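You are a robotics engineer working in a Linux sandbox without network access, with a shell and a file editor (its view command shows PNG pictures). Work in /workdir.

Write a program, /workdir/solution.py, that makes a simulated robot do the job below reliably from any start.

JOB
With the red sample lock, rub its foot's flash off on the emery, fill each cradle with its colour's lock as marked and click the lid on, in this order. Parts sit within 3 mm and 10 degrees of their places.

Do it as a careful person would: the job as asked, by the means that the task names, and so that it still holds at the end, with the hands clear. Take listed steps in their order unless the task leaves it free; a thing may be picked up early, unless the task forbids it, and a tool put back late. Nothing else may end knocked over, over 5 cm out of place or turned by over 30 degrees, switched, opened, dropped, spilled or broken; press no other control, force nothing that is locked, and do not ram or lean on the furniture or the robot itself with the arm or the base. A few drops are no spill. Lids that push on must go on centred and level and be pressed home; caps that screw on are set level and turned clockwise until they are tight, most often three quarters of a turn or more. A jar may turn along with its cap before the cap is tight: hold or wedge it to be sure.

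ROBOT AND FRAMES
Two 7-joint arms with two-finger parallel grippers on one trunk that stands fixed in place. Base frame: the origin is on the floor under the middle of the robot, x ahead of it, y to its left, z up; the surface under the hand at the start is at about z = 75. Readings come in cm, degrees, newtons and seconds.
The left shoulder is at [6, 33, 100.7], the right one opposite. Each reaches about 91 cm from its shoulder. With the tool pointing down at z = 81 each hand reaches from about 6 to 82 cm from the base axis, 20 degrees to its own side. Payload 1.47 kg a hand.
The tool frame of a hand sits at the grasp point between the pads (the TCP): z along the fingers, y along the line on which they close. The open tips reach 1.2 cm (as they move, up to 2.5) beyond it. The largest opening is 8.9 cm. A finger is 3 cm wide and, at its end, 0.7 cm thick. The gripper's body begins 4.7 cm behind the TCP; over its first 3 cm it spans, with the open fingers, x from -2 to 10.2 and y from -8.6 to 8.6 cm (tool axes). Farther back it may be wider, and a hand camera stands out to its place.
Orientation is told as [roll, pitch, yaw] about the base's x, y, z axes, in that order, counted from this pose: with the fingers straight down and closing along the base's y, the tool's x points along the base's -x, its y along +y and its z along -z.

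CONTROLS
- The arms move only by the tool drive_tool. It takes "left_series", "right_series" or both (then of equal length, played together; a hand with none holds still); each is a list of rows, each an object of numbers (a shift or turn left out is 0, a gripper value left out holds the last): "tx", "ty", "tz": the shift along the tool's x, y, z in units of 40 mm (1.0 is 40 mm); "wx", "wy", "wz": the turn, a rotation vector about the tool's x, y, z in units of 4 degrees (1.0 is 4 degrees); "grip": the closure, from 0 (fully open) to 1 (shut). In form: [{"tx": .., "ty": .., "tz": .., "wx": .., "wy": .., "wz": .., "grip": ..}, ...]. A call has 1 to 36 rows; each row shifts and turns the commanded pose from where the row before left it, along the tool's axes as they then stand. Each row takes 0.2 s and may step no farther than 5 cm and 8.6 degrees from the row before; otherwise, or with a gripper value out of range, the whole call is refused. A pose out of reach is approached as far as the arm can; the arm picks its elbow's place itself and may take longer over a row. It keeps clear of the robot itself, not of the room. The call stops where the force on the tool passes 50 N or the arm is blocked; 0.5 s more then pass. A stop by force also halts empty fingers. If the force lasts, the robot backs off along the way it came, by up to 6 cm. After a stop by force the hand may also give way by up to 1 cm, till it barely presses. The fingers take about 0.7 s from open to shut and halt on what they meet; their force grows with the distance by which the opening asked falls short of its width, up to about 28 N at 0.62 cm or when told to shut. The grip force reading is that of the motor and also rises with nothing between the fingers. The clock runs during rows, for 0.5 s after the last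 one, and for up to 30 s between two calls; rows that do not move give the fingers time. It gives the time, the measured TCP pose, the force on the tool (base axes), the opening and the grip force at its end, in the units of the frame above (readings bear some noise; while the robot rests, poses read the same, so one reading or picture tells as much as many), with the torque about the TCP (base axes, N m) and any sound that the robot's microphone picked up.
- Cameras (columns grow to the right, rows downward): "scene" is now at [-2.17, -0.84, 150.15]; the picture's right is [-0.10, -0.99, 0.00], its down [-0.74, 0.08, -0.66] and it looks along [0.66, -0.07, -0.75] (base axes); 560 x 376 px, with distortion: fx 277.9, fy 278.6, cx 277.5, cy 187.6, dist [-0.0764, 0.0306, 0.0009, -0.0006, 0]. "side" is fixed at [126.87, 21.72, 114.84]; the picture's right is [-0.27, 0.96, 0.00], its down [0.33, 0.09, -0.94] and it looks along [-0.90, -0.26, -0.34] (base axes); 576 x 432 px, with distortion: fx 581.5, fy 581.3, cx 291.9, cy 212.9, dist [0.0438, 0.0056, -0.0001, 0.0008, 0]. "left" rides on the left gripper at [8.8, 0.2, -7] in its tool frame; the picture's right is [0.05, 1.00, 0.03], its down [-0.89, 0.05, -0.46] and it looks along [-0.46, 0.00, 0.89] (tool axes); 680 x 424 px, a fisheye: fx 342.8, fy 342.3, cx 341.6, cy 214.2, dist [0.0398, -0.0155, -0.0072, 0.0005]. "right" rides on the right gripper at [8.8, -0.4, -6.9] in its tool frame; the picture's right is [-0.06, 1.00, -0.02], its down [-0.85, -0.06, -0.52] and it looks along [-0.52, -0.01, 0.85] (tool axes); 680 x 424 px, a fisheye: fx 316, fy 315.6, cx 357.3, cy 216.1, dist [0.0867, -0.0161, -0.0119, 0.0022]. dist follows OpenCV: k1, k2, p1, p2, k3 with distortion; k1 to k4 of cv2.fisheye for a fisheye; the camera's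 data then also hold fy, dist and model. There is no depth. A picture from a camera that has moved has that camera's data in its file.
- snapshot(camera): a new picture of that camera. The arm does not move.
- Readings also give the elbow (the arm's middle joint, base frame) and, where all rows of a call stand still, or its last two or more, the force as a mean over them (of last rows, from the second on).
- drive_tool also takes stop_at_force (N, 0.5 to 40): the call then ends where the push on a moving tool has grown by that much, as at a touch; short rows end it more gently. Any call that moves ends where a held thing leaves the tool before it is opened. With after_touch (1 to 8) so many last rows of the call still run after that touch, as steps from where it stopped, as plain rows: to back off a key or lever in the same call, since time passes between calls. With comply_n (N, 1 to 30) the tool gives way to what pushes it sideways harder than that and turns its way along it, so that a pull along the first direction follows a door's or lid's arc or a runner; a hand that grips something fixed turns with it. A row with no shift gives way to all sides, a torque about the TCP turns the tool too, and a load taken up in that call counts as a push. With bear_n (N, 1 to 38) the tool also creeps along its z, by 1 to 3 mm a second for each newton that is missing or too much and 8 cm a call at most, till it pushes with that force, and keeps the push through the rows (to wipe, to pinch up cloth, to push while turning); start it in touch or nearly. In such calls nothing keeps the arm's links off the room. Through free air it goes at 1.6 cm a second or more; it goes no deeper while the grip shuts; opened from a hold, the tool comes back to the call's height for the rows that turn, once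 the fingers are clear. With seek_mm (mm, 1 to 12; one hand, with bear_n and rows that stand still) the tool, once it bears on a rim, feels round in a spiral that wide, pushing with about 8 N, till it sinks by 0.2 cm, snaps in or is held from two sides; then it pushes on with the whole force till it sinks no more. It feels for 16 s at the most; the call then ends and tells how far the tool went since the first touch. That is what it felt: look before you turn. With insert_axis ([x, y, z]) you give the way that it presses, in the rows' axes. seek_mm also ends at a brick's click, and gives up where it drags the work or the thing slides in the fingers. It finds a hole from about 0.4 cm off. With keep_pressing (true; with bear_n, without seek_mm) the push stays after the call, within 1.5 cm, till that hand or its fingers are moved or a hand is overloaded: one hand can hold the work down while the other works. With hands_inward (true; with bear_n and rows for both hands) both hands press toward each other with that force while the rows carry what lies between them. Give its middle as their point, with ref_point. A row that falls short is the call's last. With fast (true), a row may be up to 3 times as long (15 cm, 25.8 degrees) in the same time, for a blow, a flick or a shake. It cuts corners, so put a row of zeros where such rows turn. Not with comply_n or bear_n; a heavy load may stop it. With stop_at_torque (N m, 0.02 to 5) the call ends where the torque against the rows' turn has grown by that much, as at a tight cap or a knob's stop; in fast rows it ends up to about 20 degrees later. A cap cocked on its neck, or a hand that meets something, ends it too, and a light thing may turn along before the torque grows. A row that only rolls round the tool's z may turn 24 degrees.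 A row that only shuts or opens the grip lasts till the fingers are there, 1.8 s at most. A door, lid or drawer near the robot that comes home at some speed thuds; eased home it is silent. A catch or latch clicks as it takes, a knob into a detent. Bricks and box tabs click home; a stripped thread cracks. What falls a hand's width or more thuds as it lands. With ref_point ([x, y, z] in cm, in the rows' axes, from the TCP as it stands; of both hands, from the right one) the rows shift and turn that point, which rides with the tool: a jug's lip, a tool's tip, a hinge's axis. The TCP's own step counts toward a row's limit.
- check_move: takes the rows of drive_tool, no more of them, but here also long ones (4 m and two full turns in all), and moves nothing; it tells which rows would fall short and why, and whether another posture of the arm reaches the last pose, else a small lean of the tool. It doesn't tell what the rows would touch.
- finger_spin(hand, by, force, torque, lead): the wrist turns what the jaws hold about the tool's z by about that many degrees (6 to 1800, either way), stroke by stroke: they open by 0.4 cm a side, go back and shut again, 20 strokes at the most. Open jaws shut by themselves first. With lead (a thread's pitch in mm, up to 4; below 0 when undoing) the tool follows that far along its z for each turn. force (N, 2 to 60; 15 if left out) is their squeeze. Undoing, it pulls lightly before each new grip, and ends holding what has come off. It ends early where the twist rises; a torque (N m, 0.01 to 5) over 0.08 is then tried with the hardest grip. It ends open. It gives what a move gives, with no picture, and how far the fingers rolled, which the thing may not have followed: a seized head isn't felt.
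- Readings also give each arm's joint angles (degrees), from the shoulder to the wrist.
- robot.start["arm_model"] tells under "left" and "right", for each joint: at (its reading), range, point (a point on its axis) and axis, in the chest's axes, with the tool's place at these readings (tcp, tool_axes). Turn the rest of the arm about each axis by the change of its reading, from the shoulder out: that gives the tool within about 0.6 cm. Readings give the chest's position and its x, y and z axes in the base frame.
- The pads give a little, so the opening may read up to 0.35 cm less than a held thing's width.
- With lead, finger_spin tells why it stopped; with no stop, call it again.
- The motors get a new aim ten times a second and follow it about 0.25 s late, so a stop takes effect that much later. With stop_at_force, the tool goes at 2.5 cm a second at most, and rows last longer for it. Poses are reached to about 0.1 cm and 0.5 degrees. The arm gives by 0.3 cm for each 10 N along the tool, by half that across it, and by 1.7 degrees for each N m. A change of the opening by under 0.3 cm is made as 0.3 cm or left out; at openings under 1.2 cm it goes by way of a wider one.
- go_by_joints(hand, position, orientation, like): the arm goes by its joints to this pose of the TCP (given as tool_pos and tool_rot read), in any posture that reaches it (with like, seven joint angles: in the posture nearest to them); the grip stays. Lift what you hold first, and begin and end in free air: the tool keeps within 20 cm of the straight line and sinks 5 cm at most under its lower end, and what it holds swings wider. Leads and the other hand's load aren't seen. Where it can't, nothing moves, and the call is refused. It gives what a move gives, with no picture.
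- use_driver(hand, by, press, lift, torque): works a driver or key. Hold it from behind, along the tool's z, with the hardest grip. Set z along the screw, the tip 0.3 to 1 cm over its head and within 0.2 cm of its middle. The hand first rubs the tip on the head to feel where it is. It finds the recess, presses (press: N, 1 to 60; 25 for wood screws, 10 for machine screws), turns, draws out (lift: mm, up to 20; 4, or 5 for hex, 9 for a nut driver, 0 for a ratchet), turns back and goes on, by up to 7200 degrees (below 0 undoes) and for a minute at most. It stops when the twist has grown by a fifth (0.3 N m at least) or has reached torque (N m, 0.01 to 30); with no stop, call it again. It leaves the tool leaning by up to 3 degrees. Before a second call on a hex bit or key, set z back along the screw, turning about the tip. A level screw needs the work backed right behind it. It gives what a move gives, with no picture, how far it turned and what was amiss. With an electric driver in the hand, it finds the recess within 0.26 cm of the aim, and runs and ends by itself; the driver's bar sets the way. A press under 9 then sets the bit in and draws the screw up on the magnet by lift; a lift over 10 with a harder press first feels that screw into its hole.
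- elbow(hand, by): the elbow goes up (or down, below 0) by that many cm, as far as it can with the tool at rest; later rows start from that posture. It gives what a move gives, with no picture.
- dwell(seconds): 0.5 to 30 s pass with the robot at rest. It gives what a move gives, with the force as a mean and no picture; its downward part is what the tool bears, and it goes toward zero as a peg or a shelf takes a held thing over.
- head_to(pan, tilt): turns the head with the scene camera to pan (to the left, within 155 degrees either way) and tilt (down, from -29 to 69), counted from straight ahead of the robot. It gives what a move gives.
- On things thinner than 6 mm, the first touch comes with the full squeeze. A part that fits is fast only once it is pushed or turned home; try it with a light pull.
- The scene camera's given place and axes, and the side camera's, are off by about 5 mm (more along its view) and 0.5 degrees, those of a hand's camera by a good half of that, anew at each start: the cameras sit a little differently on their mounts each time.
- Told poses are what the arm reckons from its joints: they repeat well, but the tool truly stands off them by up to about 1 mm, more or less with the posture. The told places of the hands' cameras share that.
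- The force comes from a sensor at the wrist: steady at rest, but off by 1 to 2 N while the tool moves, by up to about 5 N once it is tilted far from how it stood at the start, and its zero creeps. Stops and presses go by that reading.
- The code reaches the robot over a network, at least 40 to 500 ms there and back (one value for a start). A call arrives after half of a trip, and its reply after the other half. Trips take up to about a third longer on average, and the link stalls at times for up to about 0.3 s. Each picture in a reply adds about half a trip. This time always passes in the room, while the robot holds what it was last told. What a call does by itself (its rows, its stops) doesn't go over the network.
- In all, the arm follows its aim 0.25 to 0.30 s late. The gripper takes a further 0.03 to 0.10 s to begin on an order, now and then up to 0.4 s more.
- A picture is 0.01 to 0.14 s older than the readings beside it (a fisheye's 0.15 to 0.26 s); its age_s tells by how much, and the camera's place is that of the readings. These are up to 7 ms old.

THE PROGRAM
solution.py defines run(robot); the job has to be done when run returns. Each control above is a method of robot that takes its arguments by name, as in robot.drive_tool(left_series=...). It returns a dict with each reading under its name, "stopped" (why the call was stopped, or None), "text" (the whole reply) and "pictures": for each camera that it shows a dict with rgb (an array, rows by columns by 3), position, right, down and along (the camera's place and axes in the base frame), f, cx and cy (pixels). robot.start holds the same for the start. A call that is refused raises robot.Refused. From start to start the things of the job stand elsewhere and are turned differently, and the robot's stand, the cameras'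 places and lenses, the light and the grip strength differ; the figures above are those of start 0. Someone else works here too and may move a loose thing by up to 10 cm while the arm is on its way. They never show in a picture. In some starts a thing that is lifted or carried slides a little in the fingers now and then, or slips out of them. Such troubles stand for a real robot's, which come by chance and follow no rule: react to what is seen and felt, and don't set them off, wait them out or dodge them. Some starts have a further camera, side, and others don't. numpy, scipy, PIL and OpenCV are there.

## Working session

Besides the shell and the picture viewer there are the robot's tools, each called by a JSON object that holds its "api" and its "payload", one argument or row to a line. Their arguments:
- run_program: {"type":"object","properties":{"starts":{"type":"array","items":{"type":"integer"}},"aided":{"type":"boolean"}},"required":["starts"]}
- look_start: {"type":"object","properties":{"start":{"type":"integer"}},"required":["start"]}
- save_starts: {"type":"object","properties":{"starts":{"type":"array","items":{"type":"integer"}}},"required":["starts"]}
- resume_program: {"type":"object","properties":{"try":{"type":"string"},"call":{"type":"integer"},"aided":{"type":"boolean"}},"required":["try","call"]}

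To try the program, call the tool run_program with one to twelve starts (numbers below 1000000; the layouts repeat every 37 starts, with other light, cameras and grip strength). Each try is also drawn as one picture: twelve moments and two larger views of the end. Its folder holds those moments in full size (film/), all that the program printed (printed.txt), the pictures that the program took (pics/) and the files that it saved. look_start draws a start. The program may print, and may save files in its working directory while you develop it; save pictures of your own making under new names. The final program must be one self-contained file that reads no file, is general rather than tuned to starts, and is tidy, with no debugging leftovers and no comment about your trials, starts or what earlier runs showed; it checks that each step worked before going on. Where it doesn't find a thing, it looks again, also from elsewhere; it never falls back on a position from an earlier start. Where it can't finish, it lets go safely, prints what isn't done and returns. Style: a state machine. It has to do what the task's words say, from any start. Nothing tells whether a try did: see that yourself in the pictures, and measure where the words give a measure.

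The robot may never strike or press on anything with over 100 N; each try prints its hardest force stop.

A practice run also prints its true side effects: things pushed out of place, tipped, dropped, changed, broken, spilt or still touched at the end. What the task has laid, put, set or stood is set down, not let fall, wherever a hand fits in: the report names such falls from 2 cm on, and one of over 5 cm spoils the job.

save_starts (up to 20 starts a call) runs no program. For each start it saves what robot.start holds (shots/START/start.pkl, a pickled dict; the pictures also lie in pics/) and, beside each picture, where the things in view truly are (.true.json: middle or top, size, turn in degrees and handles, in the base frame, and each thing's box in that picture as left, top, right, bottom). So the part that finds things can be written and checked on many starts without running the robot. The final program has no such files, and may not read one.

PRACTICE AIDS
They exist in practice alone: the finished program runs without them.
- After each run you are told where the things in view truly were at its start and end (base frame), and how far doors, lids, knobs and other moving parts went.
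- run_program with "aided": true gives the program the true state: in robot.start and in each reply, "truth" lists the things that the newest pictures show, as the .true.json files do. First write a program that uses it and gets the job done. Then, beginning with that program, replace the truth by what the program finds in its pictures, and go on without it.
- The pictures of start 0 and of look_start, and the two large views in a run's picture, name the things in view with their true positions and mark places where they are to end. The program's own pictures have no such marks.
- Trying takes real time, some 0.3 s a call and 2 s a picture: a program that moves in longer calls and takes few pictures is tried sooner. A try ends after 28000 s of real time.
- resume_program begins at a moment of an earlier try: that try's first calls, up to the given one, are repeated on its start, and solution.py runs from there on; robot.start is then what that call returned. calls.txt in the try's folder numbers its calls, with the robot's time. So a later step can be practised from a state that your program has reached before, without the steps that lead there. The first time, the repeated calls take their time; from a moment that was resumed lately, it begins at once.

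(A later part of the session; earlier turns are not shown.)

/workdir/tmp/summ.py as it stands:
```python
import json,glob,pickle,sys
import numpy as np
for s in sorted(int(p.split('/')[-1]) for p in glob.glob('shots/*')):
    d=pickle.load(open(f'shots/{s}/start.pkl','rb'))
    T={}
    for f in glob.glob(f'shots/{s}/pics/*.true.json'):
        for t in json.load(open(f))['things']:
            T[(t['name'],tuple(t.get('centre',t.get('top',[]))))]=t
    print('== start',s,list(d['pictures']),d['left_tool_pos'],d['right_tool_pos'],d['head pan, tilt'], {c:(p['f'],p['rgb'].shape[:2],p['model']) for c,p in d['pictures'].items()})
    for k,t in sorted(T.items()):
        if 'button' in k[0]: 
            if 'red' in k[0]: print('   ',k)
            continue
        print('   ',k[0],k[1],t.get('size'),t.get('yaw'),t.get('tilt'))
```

View /workdir/tmp/m.png

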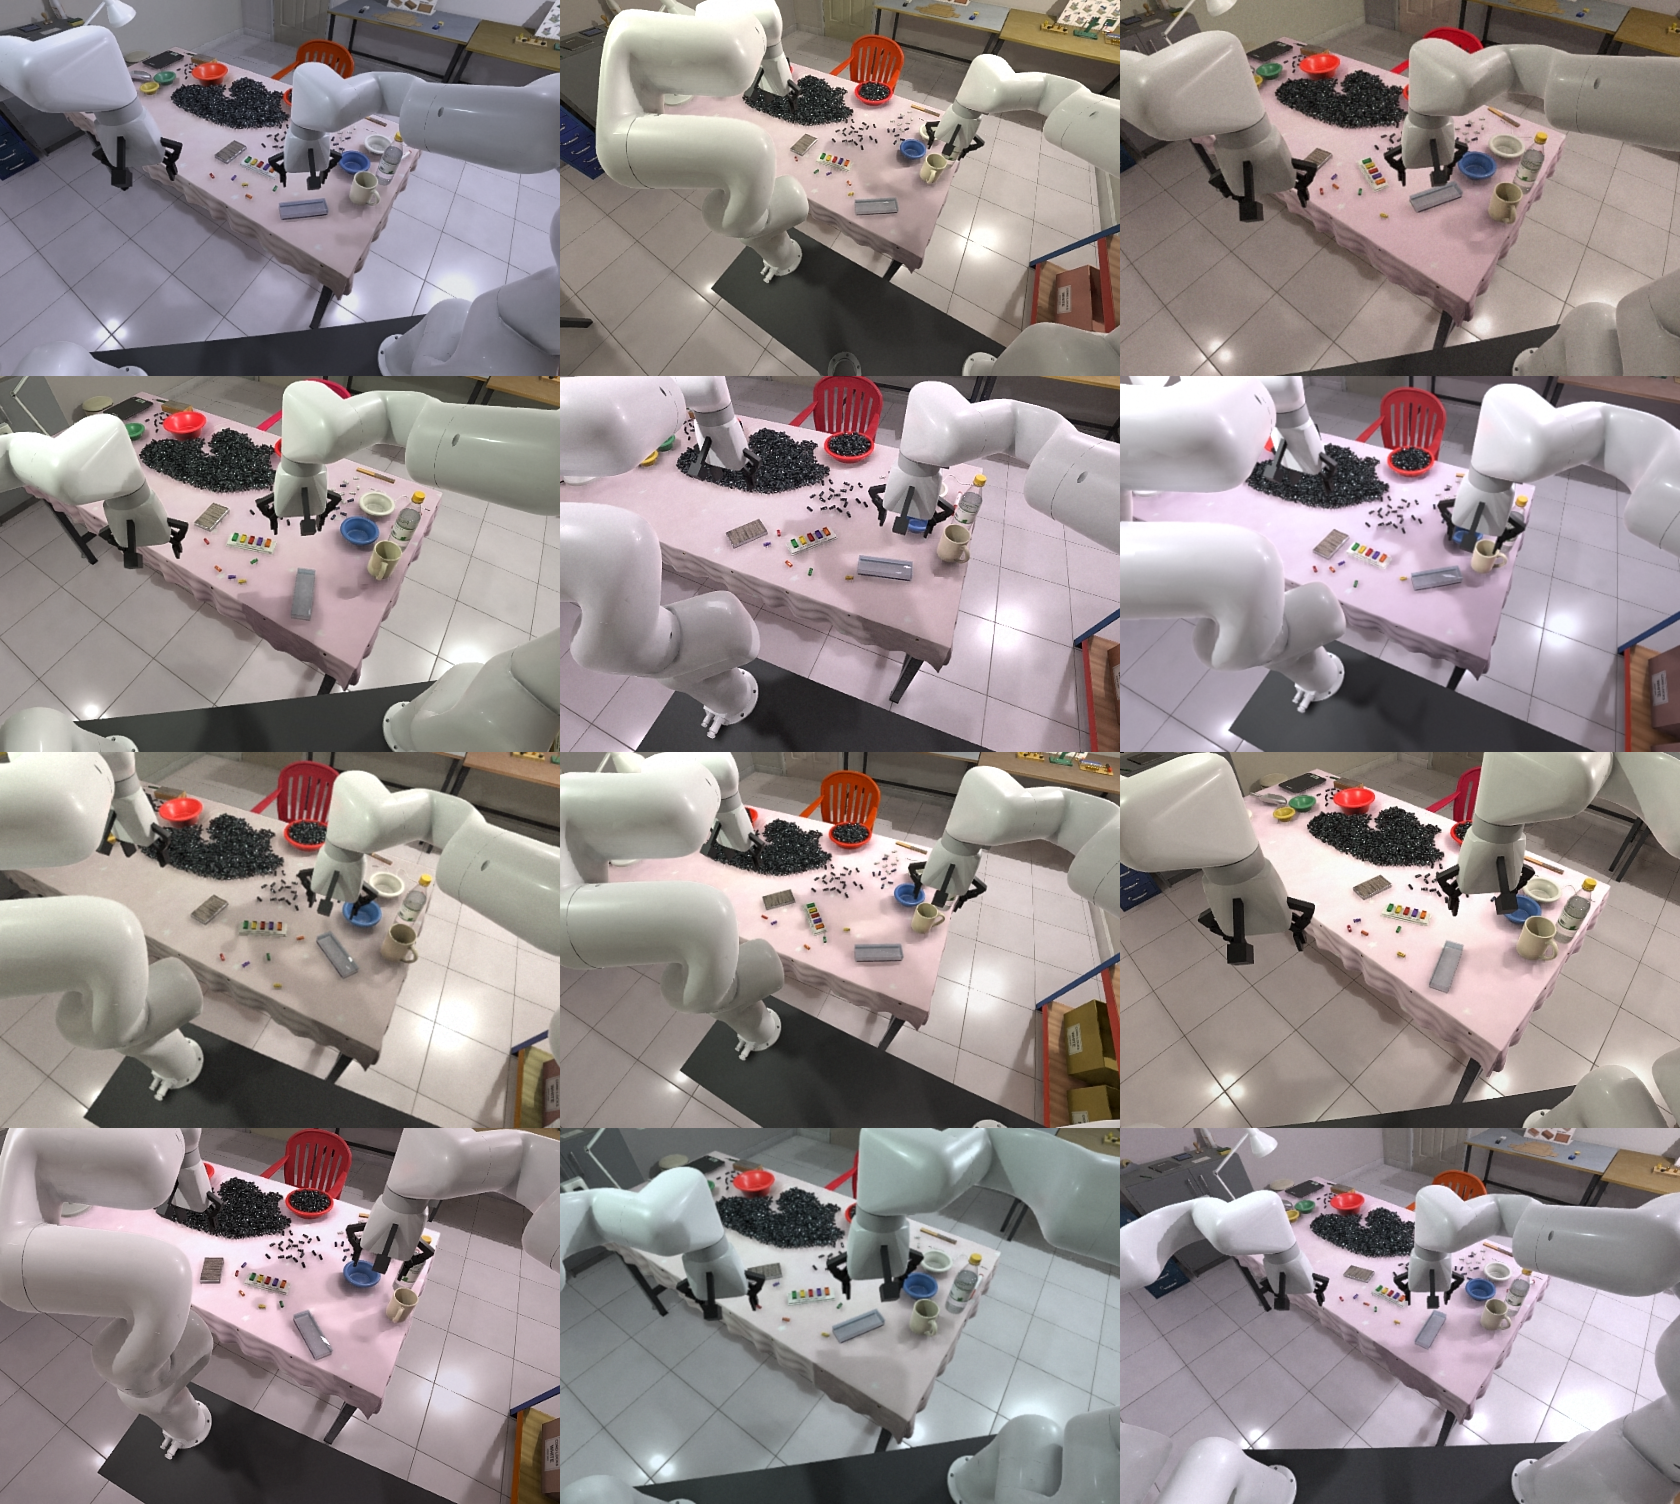

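View /workdir/tmp/a.png

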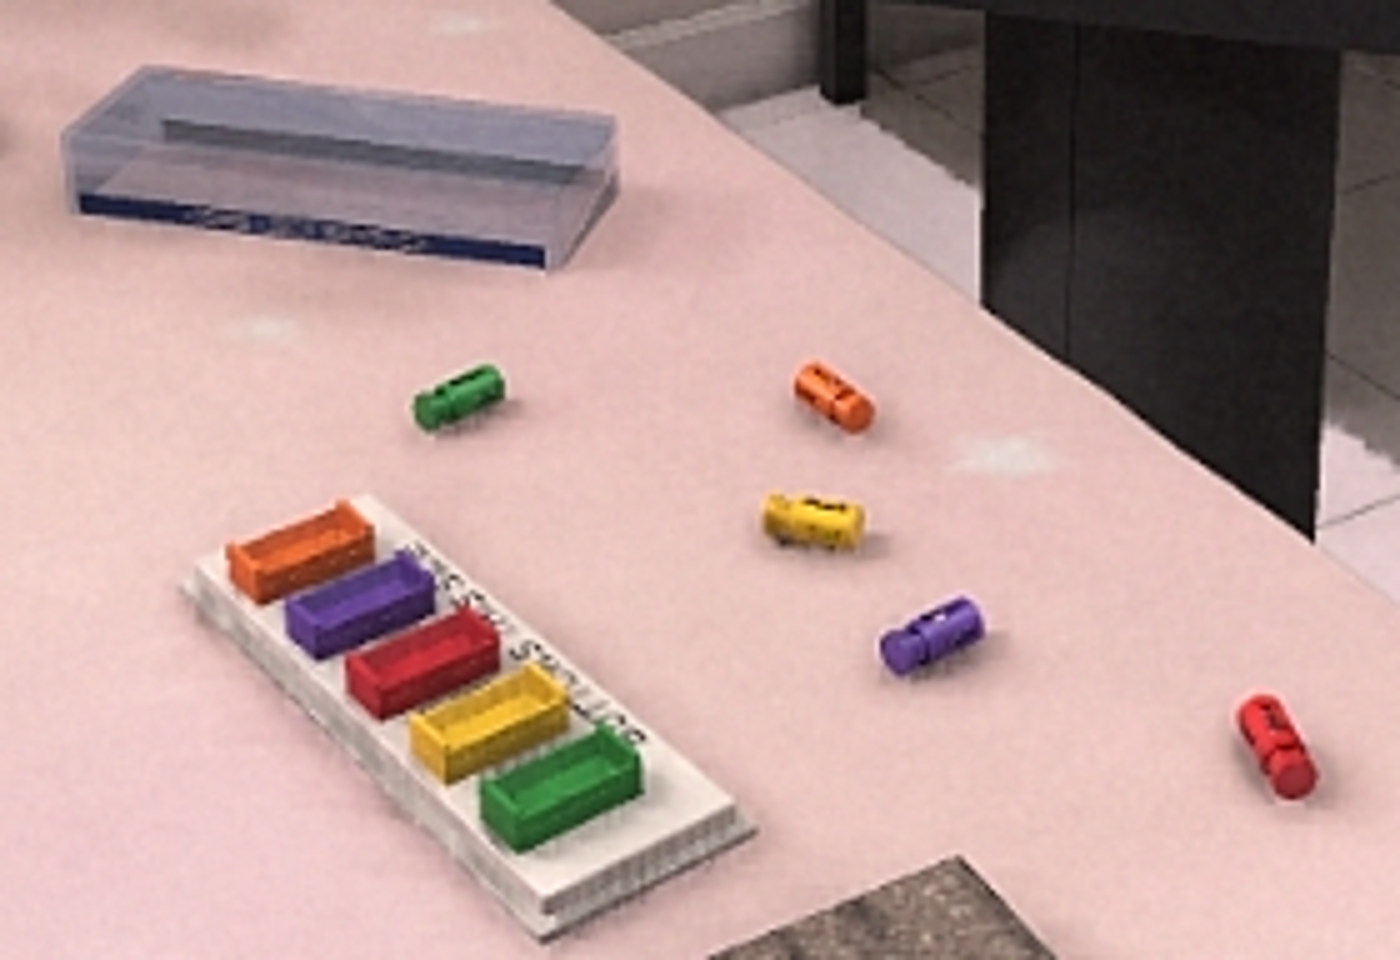

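{"api": "look_start", "payload": {
  "start": 4
}}

```text
time_s: 0.0
left_tool_pos: [43.68, 46.85, 105.61]
left_tool_rot: [0.0, 0.1, 0.0]
left_wrist_force: [0.0, 0.0, 0.0]
left_moment: [0.0, 0.0, 0.0]
left_width: 8.89
left_grip_force: 0.1
left_joint angles: [-42.3, -16.1, 19.2, 117.8, 5.4, 77.5, 155.0]
left_elbow: [4.7, 29.5, 130.2]
right_tool_pos: [45.92, 6.17, 103.05]
right_tool_rot: [0.0, 0.0, 0.1]
right_wrist_force: [0.0, 0.0, 0.0]
right_moment: [0.0, 0.0, 0.0]
right_width: 8.89
right_grip_force: 0.1
right_joint angles: [40.5, 16.2, 4.8, 86.0, -1.4, 77.8, -134.7]
right_elbow: [15.8, -24.12, 127.4]
chest position: [0.0, 0.02, 100.7]
chest axes: [[1.0, 0.0003, 0.0], [-0.0003, 1.0, 0.0], [0.0, 0.0, 1.0]]
head pan, tilt: [20.5, 50.5]
pictures: runs/002_start4/pics/000_scene.png, runs/002_start4/pics/000_right.png, runs/002_start4/pics/000_left.png, runs/002_start4/pics/000_side.png
```

{"api": "save_starts", "payload": {
  "starts": [20,21,22,23,24]
}}

```text
shots/20: start.pkl, pics/000_scene.true.json, pics/000_right.true.json, pics/000_left.true.json, pics/000_side.true.json
shots/21: start.pkl, pics/000_scene.true.json, pics/000_right.true.json, pics/000_left.true.json, pics/000_side.true.json
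shots/22: start.pkl, pics/000_scene.true.json, pics/000_right.true.json, pics/000_left.true.json, pics/000_side.true.json
shots/23: start.pkl, pics/000_scene.true.json, pics/000_right.true.json, pics/000_left.true.json, pics/000_side.true.json
shots/24: start.pkl, pics/000_scene.true.json, pics/000_right.true.json, pics/000_left.true.json, pics/000_side.true.json
```

```bash
cd /workdir && python3 -c "
from PIL import Image
W=Image.new('RGB',(1360,860))
for i,c in enumerate(['left','right','scene','side']): W.paste(Image.open(f'runs/002_start4/pics/000_{c}.png').convert('RGB'),(680*(i%2),424*(i//2)))
W.save('tmp/m.png')
"
python3 tmp/summ.py | grep -E "== |plinth|emery|case lid" | cut -c1-110 | tail -48
```

```text
    case lid (53.2, -14.4, 76.4) [16.0, 5.4, 2.7] 109.0 0
    sample plinth (68.5, -0.7, 76.0) [16.0, 5.4, 1.9] -89.0 0
== start 11 ['scene', 'right', 'left', 'side'] [46.65, 26.01, 100.56] [45.73, -7.25, 101.16] [-1.3, 49.1] {'sc
    case lid (55.5, -10.8, 75.4) [16.0, 5.4, 2.7] -30.0 0
    sample plinth (73.4, 4.4, 75.0) [16.0, 5.4, 1.9] -123.0 0
== start 12 ['scene', 'right', 'left', 'side'] [44.43, 25.89, 101.56] [44.06, -14.08, 98.93] [0.2, 51.7] {'sce
    case lid (48.8, -9.7, 75.7) [16.0, 5.4, 2.7] 140.0 0
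    sample plinth (67.9, -2.1, 75.3) [16.0, 5.4, 1.9] -128.0 0
== start 13 ['scene', 'right', 'left', 'side'] [45.39, 28.11, 101.11] [37.97, -9.59, 106.8] [1.8, 51.7] {'scen
    case lid (52.4, -14.5, 75.9) [16.0, 5.4, 2.7] 178.0 0
    sample plinth (65.6, 3.5, 75.5) [16.0, 5.4, 1.9] -138.0 0
== start 14 ['scene', 'right', 'left', 'side'] [44.08, 13.9, 101.04] [56.27, -35.75, 103.94] [-17.8, 48.3] {'s
    case lid (53.2, -33.4, 77.2) [16.0, 5.4, 2.7] 72.0 0
== start 15 ['scene', 'right', 'left', 'side'] [35.21, 52.43, 105.47] [45.57, 8.15, 102.9] [25.4, 54.3] {'scen
    case lid (43.8, 13.0, 76.2) [16.0, 5.4, 2.7] -109.0 0
    emery pad (48.4, 57.5, 75.6) [7.0, 12.0, 1.4] -94.0 0
    sample plinth (49.7, 38.9, 75.8) [16.0, 5.4, 1.9] -97.0 0
== start 16 ['scene', 'right', 'left', 'side'] [35.38, 53.46, 110.01] [46.07, 4.54, 99.16] [16.5, 50.1] {'scen
    case lid (57.5, 12.9, 76.8) [16.0, 5.4, 2.7] 129.0 0
    sample plinth (58.8, 33.8, 76.4) [16.0, 5.4, 1.9] -87.0 0
== start 17 ['scene', 'right', 'left', 'side'] [40.2, 47.9, 99.79] [45.71, 7.06, 104.25] [32.0, 52.1] {'scene'
    case lid (55.0, 19.4, 75.5) [16.0, 5.4, 2.7] -103.0 0
    emery pad (53.4, 60.6, 74.9) [7.0, 12.0, 1.4] -99.0 0
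    sample plinth (47.9, 44.1, 75.1) [16.0, 5.4, 1.9] -48.0 0
== start 18 ['scene', 'right', 'left', 'side'] [40.5, 22.4, 104.78] [38.24, -8.37, 108.04] [-1.3, 51.1] {'scen
    case lid (49.0, -3.2, 77.2) [16.0, 5.4, 2.7] -146.0 0
    sample plinth (68.2, 3.8, 76.8) [16.0, 5.4, 1.9] -178.0 0
== start 19 ['scene', 'right', 'left', 'side'] [45.1, 10.4, 100.25] [42.21, -19.11, 105.56] [-13.8, 50.1] {'sc
    case lid (49.5, -27.5, 75.4) [16.0, 5.4, 2.7] -156.0 0
    sample plinth (67.3, -13.1, 75.0) [16.0, 5.4, 1.9] -125.0 0
== start 20 ['scene', 'right', 'left', 'side'] [48.79, 21.88, 99.48] [45.23, -9.71, 99.96] [-3.9, 50.2] {'scen
    case lid (50.5, -16.4, 77.0) [16.0, 5.4, 2.7] -23.0 0
    emery pad (81.9, 20.6, 76.3) [7.0, 12.0, 1.4] -176.0 0
    sample plinth (70.7, 2.2, 76.6) [16.0, 5.4, 1.9] -84.0 0
== start 21 ['scene', 'right', 'left', 'side'] [40.1, 50.08, 105.51] [46.11, 4.12, 102.08] [32.6, 56.8] {'scen
    case lid (45.7, 11.1, 76.7) [16.0, 5.4, 2.7] -23.0 0
    emery pad (50.9, 52.0, 76.1) [7.0, 12.0, 1.4] -135.0 0
    sample plinth (45.3, 38.4, 76.3) [16.0, 5.4, 1.9] -89.0 0
== start 22 ['scene', 'right', 'left', 'side'] [35.0, 51.98, 103.32] [45.76, 7.08, 100.58] [22.4, 51.4] {'scen
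    case lid (53.5, 13.4, 76.4) [16.0, 5.4, 2.7] -68.0 0
    emery pad (61.6, 47.9, 75.7) [7.0, 12.0, 1.4] -78.0 0
    sample plinth (56.0, 33.3, 76.0) [16.0, 5.4, 1.9] -146.0 0
== start 23 ['scene', 'right', 'left', 'side'] [39.75, 23.66, 106.26] [45.11, -10.15, 99.98] [3.1, 50.0] {'sce
    case lid (55.2, -15.0, 75.6) [16.0, 5.4, 2.7] -71.0 0
    sample plinth (72.2, 3.5, 75.2) [16.0, 5.4, 1.9] -109.0 0
== start 24 ['scene', 'right', 'left', 'side'] [44.35, 13.18, 103.94] [44.42, -24.61, 107.71] [-20.1, 49.3] {'
    case lid (53.1, -28.1, 77.0) [16.0, 5.4, 2.7] 33.0 0
    sample plinth (67.6, -14.3, 76.6) [16.0, 5.4, 1.9] -150.0 0
```

View /workdir/tmp/m.png

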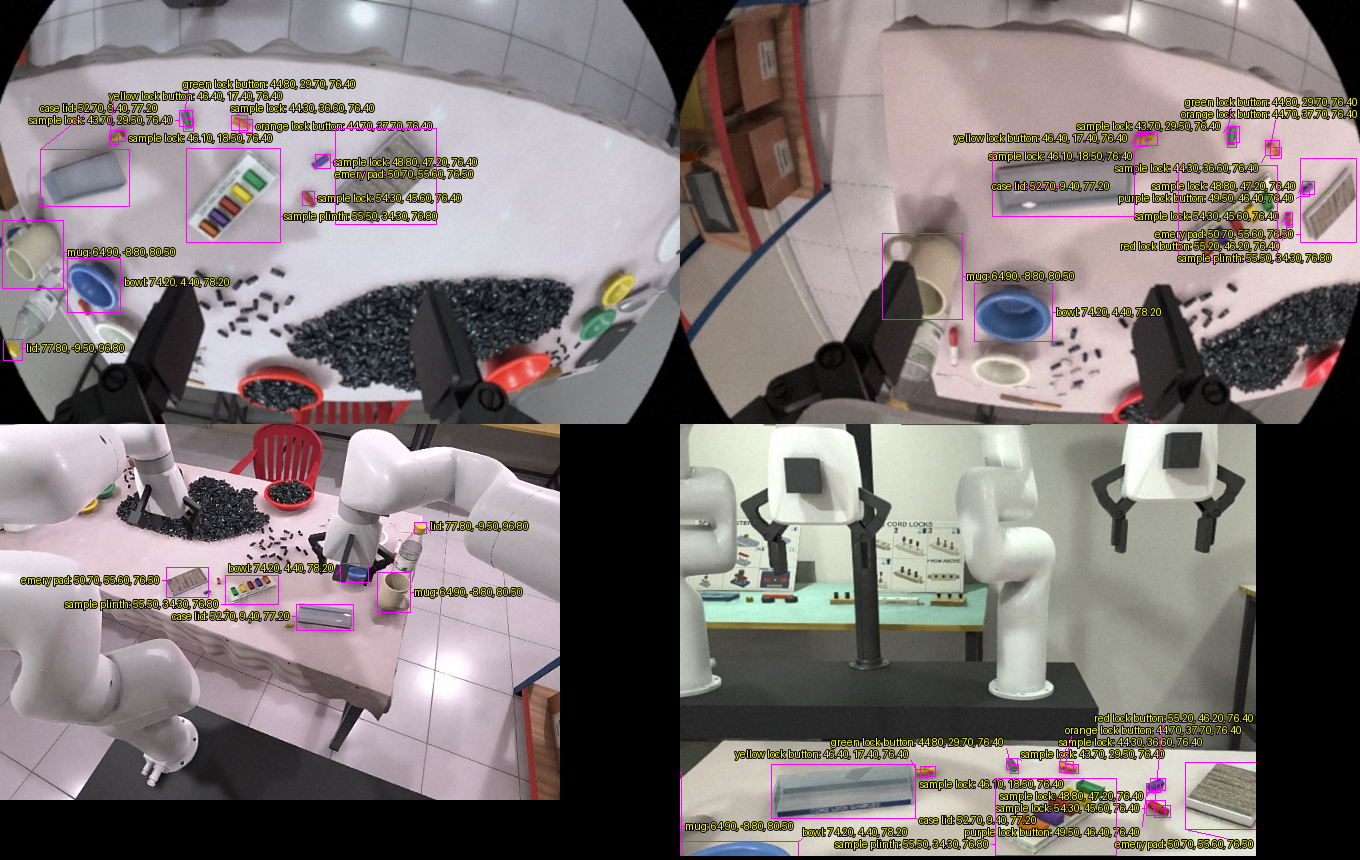

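```bash
mkdir -p /workdir/dev && cd /workdir && cat > dev/base0.py <<'E'
import math, pickle
import numpy as np, cv2
from scipy.spatial.transform import Rotation as Rot
R0=np.diag([-1.,1.,-1.])
def rot(axis,deg): 
    a=np.array(axis,float); return Rot.from_rotvec(a/np.linalg.norm(a)*math.radians(deg)).as_matrix()
def from_rpy(r): return Rot.from_euler('xyz',r,degrees=True).as_matrix()@R0
def to_rpy(R): return Rot.from_matrix(R@R0.T).as_euler('xyz',degrees=True)
def down(yaw,tilt=0): return rot([0,0,1],yaw)@R0@rot([0,1,0],tilt)
class Bot:
    def __init__(s,robot):
        s.r=robot; s.last=robot.start; s.n=0; s.truth=robot.start.get('truth')
    def upd(s,d):
        if 'left_tool_pos' in d: s.last=d
        if d.get('truth'): s.truth=d['truth']
        return d
    def pose(s,h): return np.array(s.last[h+'_tool_pos'],float),from_rpy(s.last[h+'_tool_rot'])
    def rows(s,h,p,R=None,step=4.5,turn=8,grip=None,start=None):
        p0,Ra=start or s.pose(h); p=np.array(p,float)
        if R is None: R=Ra
        w=Rot.from_matrix(Ra.T@R).as_rotvec()
        n=max(1,math.ceil(np.linalg.norm(p-p0)/step),math.ceil(math.degrees(np.linalg.norm(w))/turn))
        out=[];Rc=Ra
        for i in range(n):
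            t=Rc.T@(p-p0)/n/4; ww=np.degrees(w)/n/4
            row=dict(tx=t[0],ty=t[1],tz=t[2],wx=ww[0],wy=ww[1],wz=ww[2])
            row={k:float(v) for k,v in row.items()}
            if grip is not None: row['grip']=grip
            out.append(row); Rc=Rc@Rot.from_rotvec(w/n).as_matrix()
        return out
    def drive(s,h,rows,**k):
        for i in range(0,len(rows),36):
            d=s.upd(s.r.drive_tool(**{h+'_series':rows[i:i+36]},**k))
            if d['stopped']: print('stopped',d['stopped']); break
        return d
    def move(s,h,p,R=None,step=4.5,turn=8,grip=None,**k):
        d=s.drive(h,s.rows(h,p,R,step,turn,grip),**k)
        q,Q=s.pose(h)
        print('move',h,np.round(p,2),'err',np.round(q-p,2),'' if R is None else np.round(np.degrees(Rot.from_matrix(Q.T@R).as_rotvec()),2),'F',d[h+'_wrist_force'],'w',d[h+'_width'],'q',d[h+'_joint angles'],'t',d['time_s'],list(d.get('pictures',{})))
        return d
    def snap(s,cam,name):
        d=s.upd(s.r.snapshot(camera=cam))
        o={k:v for k,v in s.last.items() if k!='pictures'}; o['pic']=d['pictures'][cam]; o['cam']=cam; o['truth']=d.get('truth')
        pickle.dump(o,open(f'{s.n:03d}_{name}.pkl','wb')); s.n+=1
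        return d
    def thing(s,name):
        T=s.truth['things'] if isinstance(s.truth,dict) else s.truth
        return [t for t in T if t['name']==name]
E
cat > dev/e1.py <<'E'
def run(robot):
    b=Bot(robot); h='left'
    print(type(b.truth), [k for k in robot.start])
    pl=b.thing('sample plinth')[0]; em=b.thing('emery pad')[0]; lid=b.thing('case lid')[0]; rb=b.thing('red lock button')[0]
    print(pl,em,lid,rb)
    z0=pl['foot_top_z'][0]
    def view(c,yaw,tilt,dist,name):
        R=down(yaw,tilt)
        cam=np.array([8.8,0,-7]); al=np.array([-.47,0,.88])
        p=np.array(c)-R@(cam+al*dist)
        b.move(h,p+[0,0,5],R); d=b.move(h,p,R); d=b.snap(h,name); return d
    d=view(pl['centre'],pl['yaw']+90,0,16,'pl'); print(d['text'])
    view(pl['centre'],pl['yaw']+90,25,14,'pl')
    view(pl['centre'],pl['yaw']+90,-25,18,'pl')
    view(pl['centre'],pl['yaw'],0,16,'pl')
    view(pl['centre'],pl['yaw'],-25,18,'pl')
    view(pl['centre'],pl['yaw']+180,0,16,'pl')
    a=rb['axis']; ya=math.degrees(math.atan2(-a[1],-a[0]))
    c=np.array(rb['centre'])+np.array(a)*.8
    view(c,ya,0,13,'red')
    view(c,ya,25,10,'red')
    view(c,ya,-25,16,'red')
    view(c,ya+90,0,13,'red')
    view(em['centre'],0,0,16,'em')
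    d=b.move('right',[40,-25,105],down(0)); print(d['text'])
    b.move(h,[50,30,95],down(0))
    view(lid['centre'],lid['yaw']-90,0,18,'lid')
    view(lid['centre'],lid['yaw']-90,25,15,'lid')
    view(lid['centre'],lid['yaw']-180,0,18,'lid')
    d=b.move(h,[50,20,95],down(0),grip=1); b.drive(h,[{}]*3); b.snap(h,'closed')
E
cat dev/base0.py dev/e1.py > solution.py
```

```text
(no output)
```

{"api": "run_program", "payload": {
  "starts": [4],
  "aided": true
}}

```text
start 4: the program ran to its end; ended at 70 s after 47 calls; force stops 0; side effects: none; picture: runs/004_start4/film.png
truly, at the start (base frame, cm): sample lock middle [54.3, 45.6, 76.4], turned -55.0 degrees; sample lock middle [43.7, 29.5, 76.4], turned -79.0 degrees; sample lock middle [46.1, 18.5, 76.4], turned -160.0 degrees; sample lock middle [48.8, 47.2, 76.4], turned -139.0 degrees; sample lock middle [44.3, 36.6, 76.4], turned -24.0 degrees; case lid middle [52.7, 9.4, 77.2], turned 102.0 degrees; yellow lock button middle [46.4, 17.4, 76.4], slid to -0.0 (shut 0.0, open 0.4); purple lock button middle [49.5, 46.4, 76.4], slid to -0.0 (shut 0.0, open 0.4); orange lock button middle [44.7, 37.7, 76.4], slid to -0.0 (shut 0.0, open 0.4); emery pad middle [50.7, 55.6, 76.5], turned -127.0 degrees; red lock button middle [55.2, 46.2, 76.4], slid to -0.0 (shut 0.0, open 0.4); mug middle [64.9, -8.8, 80.5], turned -139.0 degrees; sample plinth middle [55.5, 34.3, 76.8], turned -42.0 degrees; green lock button middle [44.8, 29.7, 76.4], slid to -0.0 (shut 0.0, open 0.4); lid middle [77.8, -9.5, 96.8], turned 91.0 degrees; bowl middle [74.2, 4.4, 78.2], turned 34.0 degrees
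truly, at the end (base frame, cm): sample lock middle [54.3, 45.6, 76.4], turned -55.0 degrees; sample lock middle [43.7, 29.5, 76.4], turned -79.0 degrees; sample lock middle [46.1, 18.5, 76.4], turned -160.0 degrees; sample lock middle [48.8, 47.2, 76.4], turned -139.0 degrees; sample lock middle [44.3, 36.6, 76.4], turned -24.0 degrees; case lid middle [52.7, 9.4, 77.2], turned 102.0 degrees; yellow lock button middle [46.4, 17.4, 76.4], slid to -0.0 (shut 0.0, open 0.4); green lock button middle [44.8, 29.7, 76.4], slid to -0.0 (shut 0.0, open 0.4); sample plinth middle [55.5, 34.3, 76.8], turned -42.0 degrees; orange lock button middle [44.7, 37.7, 76.4], slid to -0.0 (shut 0.0, open 0.4); cord lock button middle [70.4, 26.7, 76.4], slid to -0.0 (shut 0.0, open 0.4); cord lock middle [71.2, 27.5, 76.4], turned 39.0 degrees; blocked cord lock middle [71.9, 30.8, 76.4], turned 148.0 degrees; cord lock button middle [71.6, 34.4, 76.4], slid to -0.0 (shut 0.0, open 0.4); purple lock button middle [49.5, 46.4, 76.4], slid to -0.0 (shut 0.0, open 0.4); cord lock middle [72.6, 33.7, 76.4], turned -124.0 degrees
truly, parts that move: yellow lock button slides from 0 (shut) to 4 (open) mm: -0 at the start, -0 to -0 on the way, -0 at the end; purple lock button slides from 0 (shut) to 4 (open) mm: -0 at the start, -0 to -0 on the way, -0 at the end; orange lock button slides from 0 (shut) to 4 (open) mm: -0 at the start, -0 to -0 on the way, -0 at the end; red lock button slides from 0 (shut) to 4 (open) mm: -0 at the start, -0 to -0 on the way, -0 at the end; green lock button slides from 0 (shut) to 4 (open) mm: -0 at the start, -0 to -0 on the way, -0 at the end; cord lock button slides from 0 (shut) to 4 (open) mm: -0 at the start, -0 to -0 on the way, -0 at the end
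.3, 131.7, 91.9, 76.6, 175.5] t 40.1 []
move left [51.98 55.6  88.58] err [-0.01  0.    0.06] [-0.6  0.   0. ] F [-0.3, 0.2, 0.4] w 8.89 q [-140.5, -75.2, 81.1, 108.2, 73.3, 94.2, 109.7] t 43.3 []
move left [51.98 55.6  83.58] err [ 0.04  0.01 -0.07] [0.5 0.  0. ] F [-0.1, -0.1, 0.5] w 8.89 q [-139.5, -79.3, 85.7, 111.2, 78.3, 89.6, 108.9] t 44.7 []
move right [ 40 -25 105] err [ 0.06  0.1  -0.02] [0.  0.  0.1] F [0.0, 0.0, 0.3] w 8.89 q [25.5, -25.6, -9.9, 127.5, -4.3, 77.8, -162.5] t 48.6 []
time_s: 48.6
left_tool_pos: [52.03, 55.61, 83.53]
left_tool_rot: [0.5, 0.0, 0.0]
left_wrist_force: [-0.1, 0.0, 0.2]
left_moment: [-0.01, -0.01, 0.0]
left_width: 8.89
left_grip_force: 0.0
left_joint angles: [-139.5, -79.2, 85.7, 111.2, 78.3, 89.5, 108.9]
left_elbow: [31.19, 18.3, 106.61]
right_tool_pos: [40.06, -24.9, 104.98]
right_tool_rot: [0.0, 0.0, 0.1]
right_wrist_force: [0.0, 0.0, 0.3]
right_moment: [0.01, 0.0, -0.01]
right_width: 8.89
right_grip_force: 0.1
right_joint angles: [25.5, -25.6, -9.9, 127.5, -4.3, 77.8, -162.5]
right_elbow: [-0.8, -37.31, 129.4]
right joints allow a turn about the tool's z of: [360.0, -80.0]
chest position: [-0.0, 0.02, 100.71]
chest axes: [[1.0, 0.0, 0.0], [0.0, 1.0, 0.0], [0.0, 0.0, 1.0]]
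head pan, tilt: [20.5, 50.5]
move left [50 30 95] err [-0.04  0.04  0.03] [0.1 0.  0. ] F [0.1, 0.1, -0.4] w 8.89 q [-102.5, -78.9, 66.7, 118.2, 68.6, 104.5, 134.3] t 50.9 []
move left [53.03  9.47 91.04] err [0.01 0.08 0.12] [-0.1 -0.  -0.2] F [-0.2, -0.1, -0.2] w 8.89 q [-93.0, -84.6, 72.0, 103.0, 80.5, 106.3, 173.5] t 53.7 []
move left [53.03  9.47 86.04] err [-0.05 -0.07  0.06] [-0.1 -0.2  0.3] F [0.1, -0.4, 0.5] w 8.89 q [-91.2, -87.7, 77.1, 106.2, 84.1, 101.9, 173.9] t 55.0 []
move left [56.81 10.27 87.08] err [-1.28 -0.31 -0.39] [-0.16  8.4  -0.11] F [-0.4, 0.1, 0.1] w 8.89 q [-112.6, -90.2, 71.9, 83.7, 91.0, 124.5, 175.4] t 57.9 []
move left [56.81 10.27 82.08] err [-1.33 -0.41  4.43] [ 0.02  8.   -0.57] F [-0.4, 0.2, 0.0] w 8.89 q [-113.2, -91.3, 70.9, 83.3, 92.4, 125.8, 175.2] t 59.0 []
move left [52.77  9.07 91.04] err [-0.   -0.01  0.01] [ 0.2 -0.2  0.2] F [0.0, 0.2, 0.0] w 8.89 q [-97.7, -97.6, 61.9, 102.9, 91.5, 118.9, 83.8] t 63.0 []
move left [52.77  9.07 86.04] err [ 0.03 -0.04 -0.03] [-0.2 -0.1 -0.2] F [0.2, 0.1, 0.0] w 8.89 q [-94.2, -98.9, 69.1, 106.1, 93.0, 112.6, 83.8] t 64.3 []
move left [50 20 95] err [ 0.    0.01 -0.02] [-0.4  0.   0.3] F [0.1, -0.2, -0.1] w 0.0 q [-100.4, -93.5, 59.1, 113.8, 80.4, 119.8, 144.6] t 67.9 []
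```

```bash
cd /workdir && ls runs/004_start4 runs/004_start4/pics && head -40 runs/004_start4/printed.txt | cut -c1-220
```

```text
runs/004_start4:
000_pl.pkl
001_pl.pkl
002_pl.pkl
003_pl.pkl
004_pl.pkl
005_pl.pkl
006_red.pkl
007_red.pkl
008_red.pkl
009_red.pkl
010_em.pkl
011_lid.pkl
012_lid.pkl
013_lid.pkl
014_closed.pkl
calls.txt
film
film.png
pics
printed.txt
solution.py

runs/004_start4/pics:
000_left.json
000_left.png
000_right.json
000_right.png
000_scene.json
000_scene.png
000_side.json
000_side.png
004_left.json
004_left.png
007_left.json
007_left.png
011_left.json
011_left.png
015_left.json
015_left.png
018_left.json
018_left.png
022_left.json
022_left.png
025_left.json
025_left.png
029_left.json
029_left.png
033_left.json
033_left.png
036_left.json
036_left.png
040_left.json
040_left.png
047_left.json
047_left.png
051_left.json
051_left.png
055_left.json
055_left.png
059_left.json
059_left.png
<class 'list'> ['stopped', 'text', 'time_s', 'left_tool_pos', 'left_tool_rot', 'left_wrist_force', 'left_moment', 'left_width', 'left_grip_force', 'left_joint angles', 'left_elbow', 'right_tool_pos', 'right_tool_rot', 'r
{'name': 'sample plinth', 'centre': [55.5, 34.3, 76.8], 'size': [16.0, 5.4, 1.9], 'yaw': -42.0, 'tilt': 0, 'foot_top_z': [75.8, 77.7]} {'name': 'emery pad', 'centre': [50.7, 55.6, 76.5], 'size': [7.0, 12.0, 1.4], 'yaw': 
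move left [56.36 35.25 88.88] err [-1.36  1.22  1.87] [-0.21  0.19 -5.2 ] F [0.0, 0.3, 0.1] w 8.89 q [-113.4, -68.3, 80.6, 112.4, 66.7, 89.8, 175.1] t 3.2 []
move left [56.36 35.25 83.88] err [-1.27  1.13  6.52] [-0.1 -0.1 -5. ] F [0.0, -0.1, 0.2] w 8.89 q [-113.6, -68.4, 81.1, 112.2, 66.8, 89.8, 175.5] t 5.1 []
taken
move left [58.35 37.47 85.68] err [-3.26 -1.08  4.73] [ 1.   24.88 -4.94] F [-0.2, 0.0, 0.1] w 8.89 q [-113.6, -68.4, 81.1, 112.2, 66.8, 89.8, 175.5] t 6.9 []
move left [58.35 37.47 80.68] err [-3.26 -1.08  9.73] [ 1.   24.88 -4.94] F [0.0, -0.1, 0.2] w 8.89 q [-113.6, -68.4, 81.1, 112.2, 66.8, 89.8, 175.5] t 8.0 []
move left [53.21 31.75 89.96] err [1.88 4.63 0.45] [ -1.18 -25.09  -4.9 ] F [-0.2, -0.2, 0.2] w 8.89 q [-113.6, -68.4, 81.1, 112.2, 66.8, 89.8, 175.5] t 9.7 []
move left [53.21 31.75 84.96] err [1.88 4.64 5.45] [ -1.18 -25.09  -4.9 ] F [-0.1, -0.1, 0.3] w 8.89 q [-113.6, -68.4, 81.1, 112.2, 66.8, 89.8, 175.5] t 10.8 []
move left [56.45 33.44 88.88] err [ 0.03  0.02 -0.06] [ 0.2  0.2 -0.1] F [-0.1, 0.0, -0.1] w 8.89 q [-111.3, -60.5, 88.5, 111.4, 61.9, 80.7, 97.1] t 14.7 []
move left [56.45 33.44 83.88] err [-0.11  0.06  0.04] [-0.3  0.1  0.1] F [0.0, -0.2, 0.2] w 8.89 q [-112.6, -62.7, 94.0, 113.7, 66.1, 76.4, 95.8] t 16.0 []
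move left [52.95 36.59 89.96] err [ 0.05 -0.16 -0.02] [ 0.02 -0.4  -0.18] F [-0.1, -0.4, 0.4] w 8.89 q [-104.5, -49.0, 80.6, 132.0, 78.1, 73.6, 76.6] t 18.4 []
move left [52.95 36.59 84.96] err [ 0.05  0.07 -0.02] [0.03 0.3  0.27] F [0.1, -0.1, 0.5] w 8.89 q [-109.1, -48.8, 89.3, 134.0, 84.5, 68.9, 71.7] t 19.7 []
move left [54.55 35.16 88.88] err [-0.8   0.81 -1.83] [-19.35   0.56 -86.82] F [-0.1, -0.5, -0.1] w 8.89 q [-98.8, -72.1, 81.8, 133.1, 84.6, 71.8, 175.5] t 23.7 []
move left [54.55 35.16 83.88] err [-0.74  0.7   3.13] [-1.950e+01  1.000e-02 -8.643e+01] F [-0.2, 0.0, 0.1] w 8.89 q [-100.8, -83.1, 78.6, 133.0, 90.8, 82.3, 175.5] t 24.8 []
move left [56.74 47.3  85.84] err [-2.35 -9.3   0.87] [-8.78 11.25 11.94] F [0.2, 0.0, -0.1] w 8.89 q [-106.7, -81.0, 79.4, 128.7, 87.7, 83.9, 170.7] t 26.5 []
move left [56.74 47.3  80.84] err [-0.11  0.05  0.01] [-0.2 -0.3  0.3] F [-0.3, 0.1, 0.5] w 8.89 q [-133.7, -96.5, 78.7, 108.1, 92.8, 103.1, 155.1] t 28.6 []
move left [58.19 48.34 81.3 ] err [ 0.1  -0.05  0.08] [ 0.2  0.3 -0. ] F [-0.6, 0.3, -0.1] w 8.89 q [-158.6, -87.4, 83.6, 71.8, 82.0, 120.6, 162.5] t 31.0 []
move left [58.19 48.34 76.3 ] err [-0.19  0.31  2.  ] [2.22 0.93 2.39] F [-14.4, -4.5, 38.6] w 9.01 q [-157.7, -91.1, 83.9, 72.8, 83.5, 118.1, 164.4] t 32.3 []
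move left [53.06 44.67 88.36] err [-0.1   0.37 -1.95] [-3.44 -0.89  0.39] F [0.1, -0.2, -0.2] w 8.89 q [-108.1, -96.0, 78.7, 137.0, 100.5, 82.6, 150.9] t 35.2 []
move left [53.06 44.67 83.36] err [-0.03 -0.05 -0.03] [-0.09 -0.2  -0.19] F [-0.1, -0.8, 0.0] w 8.89 q [-104.9, -95.7, 84.7, 136.9, 101.1, 75.5, 153.2] t 36.4 []
move left [52.99 47.92 85.84] err [ 0.07 -2.52 -1.95] [-15.07  15.44 -68.28] F [0.1, -0.5, -0.1] w 8.89 q [-109.0, -91.9, 83.3, 131.7, 91.8, 76.6, 175.5] t 38.7 []
move left [52.99 47.92 80.84] err [ 0.07 -2.51  3.05] [-15.    15.49 -68.36] F [0.0, -0.5, 0.0] w 8.89 q [-108.9, -91.9, 83.3, 131.7, 91.9, 76.6, 175.5] t 40.1 []
move left [51.98 55.6  88.58] err [-0.01  0.    0.06] [-0.6  0.   0. ] F [-0.3, 0.2, 0.4] w 8.89 q [-140.5, -75.2, 81.1, 108.2, 73.3, 94.2, 109.7] t 43.3 []
move left [51.98 55.6  83.58] err [ 0.04  0.01 -0.07] [0.5 0.  0. ] F [-0.1, -0.1, 0.5] w 8.89 q [-139.5, -79.3, 85.7, 111.2, 78.3, 89.6, 108.9] t 44.7 []
move right [ 40 -25 105] err [ 0.06  0.1  -0.02] [0.  0.  0.1] F [0.0, 0.0, 0.3] w 8.89 q [25.5, -25.6, -9.9, 127.5, -4.3, 77.8, -162.5] t 48.6 []
time_s: 48.6
left_tool_pos: [52.03, 55.61, 83.53]
left_tool_rot: [0.5, 0.0, 0.0]
left_wrist_force: [-0.1, 0.0, 0.2]
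left_moment: [-0.01, -0.01, 0.0]
left_width: 8.89
left_grip_force: 0.0
left_joint angles: [-139.5, -79.2, 85.7, 111.2, 78.3, 89.5, 108.9]
left_elbow: [31.19, 18.3, 106.61]
right_tool_pos: [40.06, -24.9, 104.98]
right_tool_rot: [0.0, 0.0, 0.1]
right_wrist_force: [0.0, 0.0, 0.3]
right_moment: [0.01, 0.0, -0.01]
right_width: 8.89
```

```bash
cd /workdir && cat > dev/mont.py <<'E'
import sys,pickle
from PIL import Image
import numpy as np
def load(f):
    if f.endswith('.pkl'): return Image.fromarray(pickle.load(open(f,'rb'))['pic']['rgb'])
    return Image.open(f).convert('RGB')
def mont(fs,cols=2,crop=None,k=1,out='/workdir/tmp/m.png'):
    ims=[load(f) if isinstance(f,str) else Image.fromarray(f) for f in fs]
    if crop: ims=[i.crop(crop) for i in ims]
    ims=[i.resize((int(i.width*k),int(i.height*k)),Image.BICUBIC) for i in ims]
    w=max(i.width for i in ims);h=max(i.height for i in ims)
    W=Image.new('RGB',(w*cols,h*((len(ims)+cols-1)//cols)))
    for n,i in enumerate(ims): W.paste(i,(w*(n%cols),h*(n//cols)))
    W.save(out)
E
python3 -c "
import sys; sys.path.insert(0,'dev')
from mont import *
d='runs/004_start4/'
mont([d+f for f in ['000_pl.pkl','003_pl.pkl','006_red.pkl','007_red.pkl','010_em.pkl','011_lid.pkl','013_lid.pkl','014_closed.pkl']])
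"; grep -n -i -A3 "joints allow" runs/004_start4/printed.txt | head; head -8 runs/004_start4/calls.txt | cut -c1-300
```

```text
44:right joints allow a turn about the tool's z of: [360.0, -80.0]
45-chest position: [-0.0, 0.02, 100.71]
46-chest axes: [[1.0, 0.0, 0.0], [0.0, 1.0, 0.0], [0.0, 0.0, 1.0]]
47-head pan, tilt: [20.5, 50.5]
1 3.2 s drive_tool
2 5.1 s drive_tool
3 5.5 s snapshot
4 6.9 s drive_tool
5 8.0 s drive_tool
6 8.4 s snapshot
7 9.7 s drive_tool
8 10.8 s drive_tool
```

View /workdir/tmp/m.png

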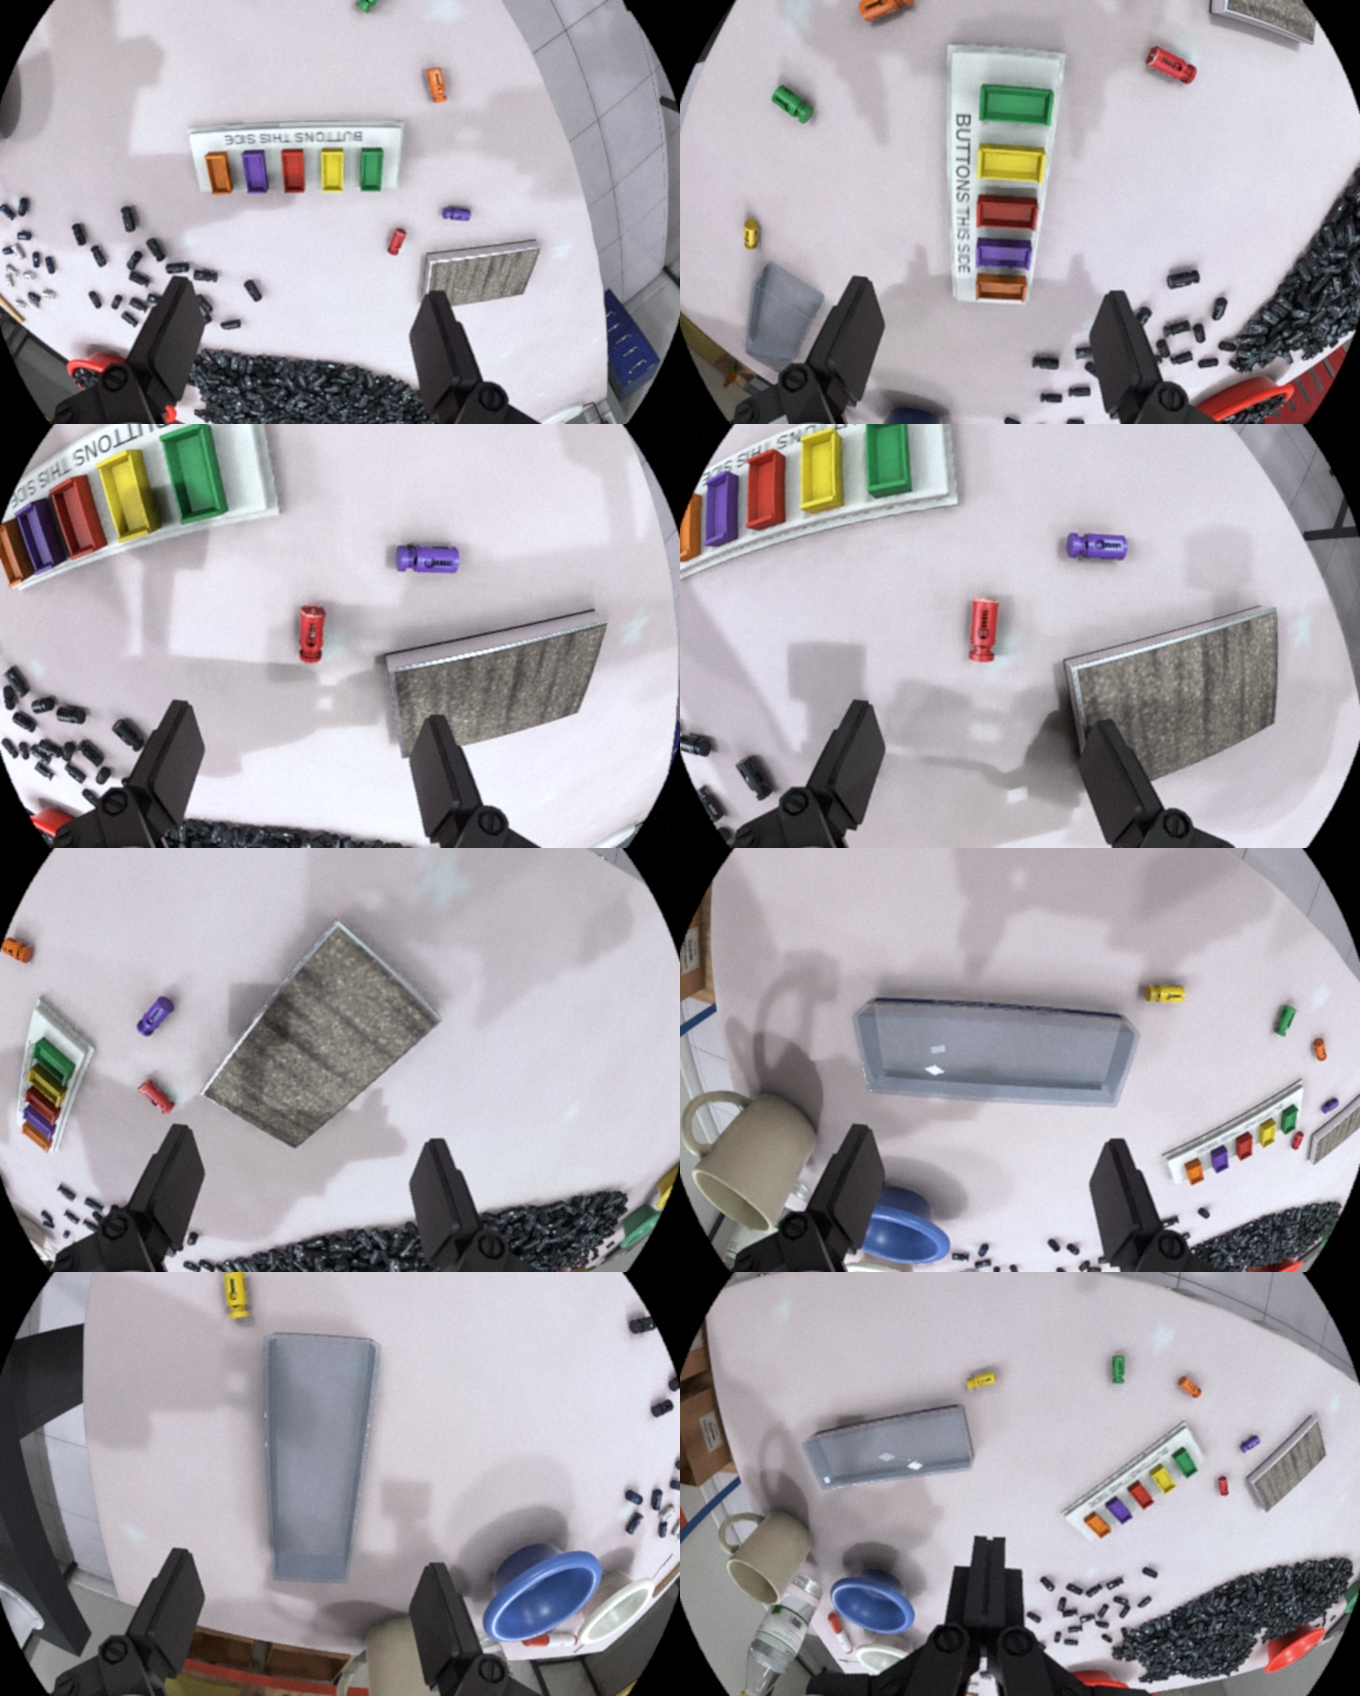

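```bash
cd /workdir && python3 -c "
import sys; sys.path.insert(0,'dev')
from mont import *
d='runs/004_start4/'
def c(f,x,y,r=45): return np.array(load(d+f).crop((x-r,y-r,x+r,y+r)).resize((450,450),Image.BICUBIC))
mont([c('006_red.pkl',312,210),c('007_red.pkl',303,205),c('003_pl.pkl',492,65),c('006_red.pkl',428,135),c('006_red.pkl',165,60,70),c('003_pl.pkl',335,120,75)],cols=3)
"
```

```text
(no output)
```

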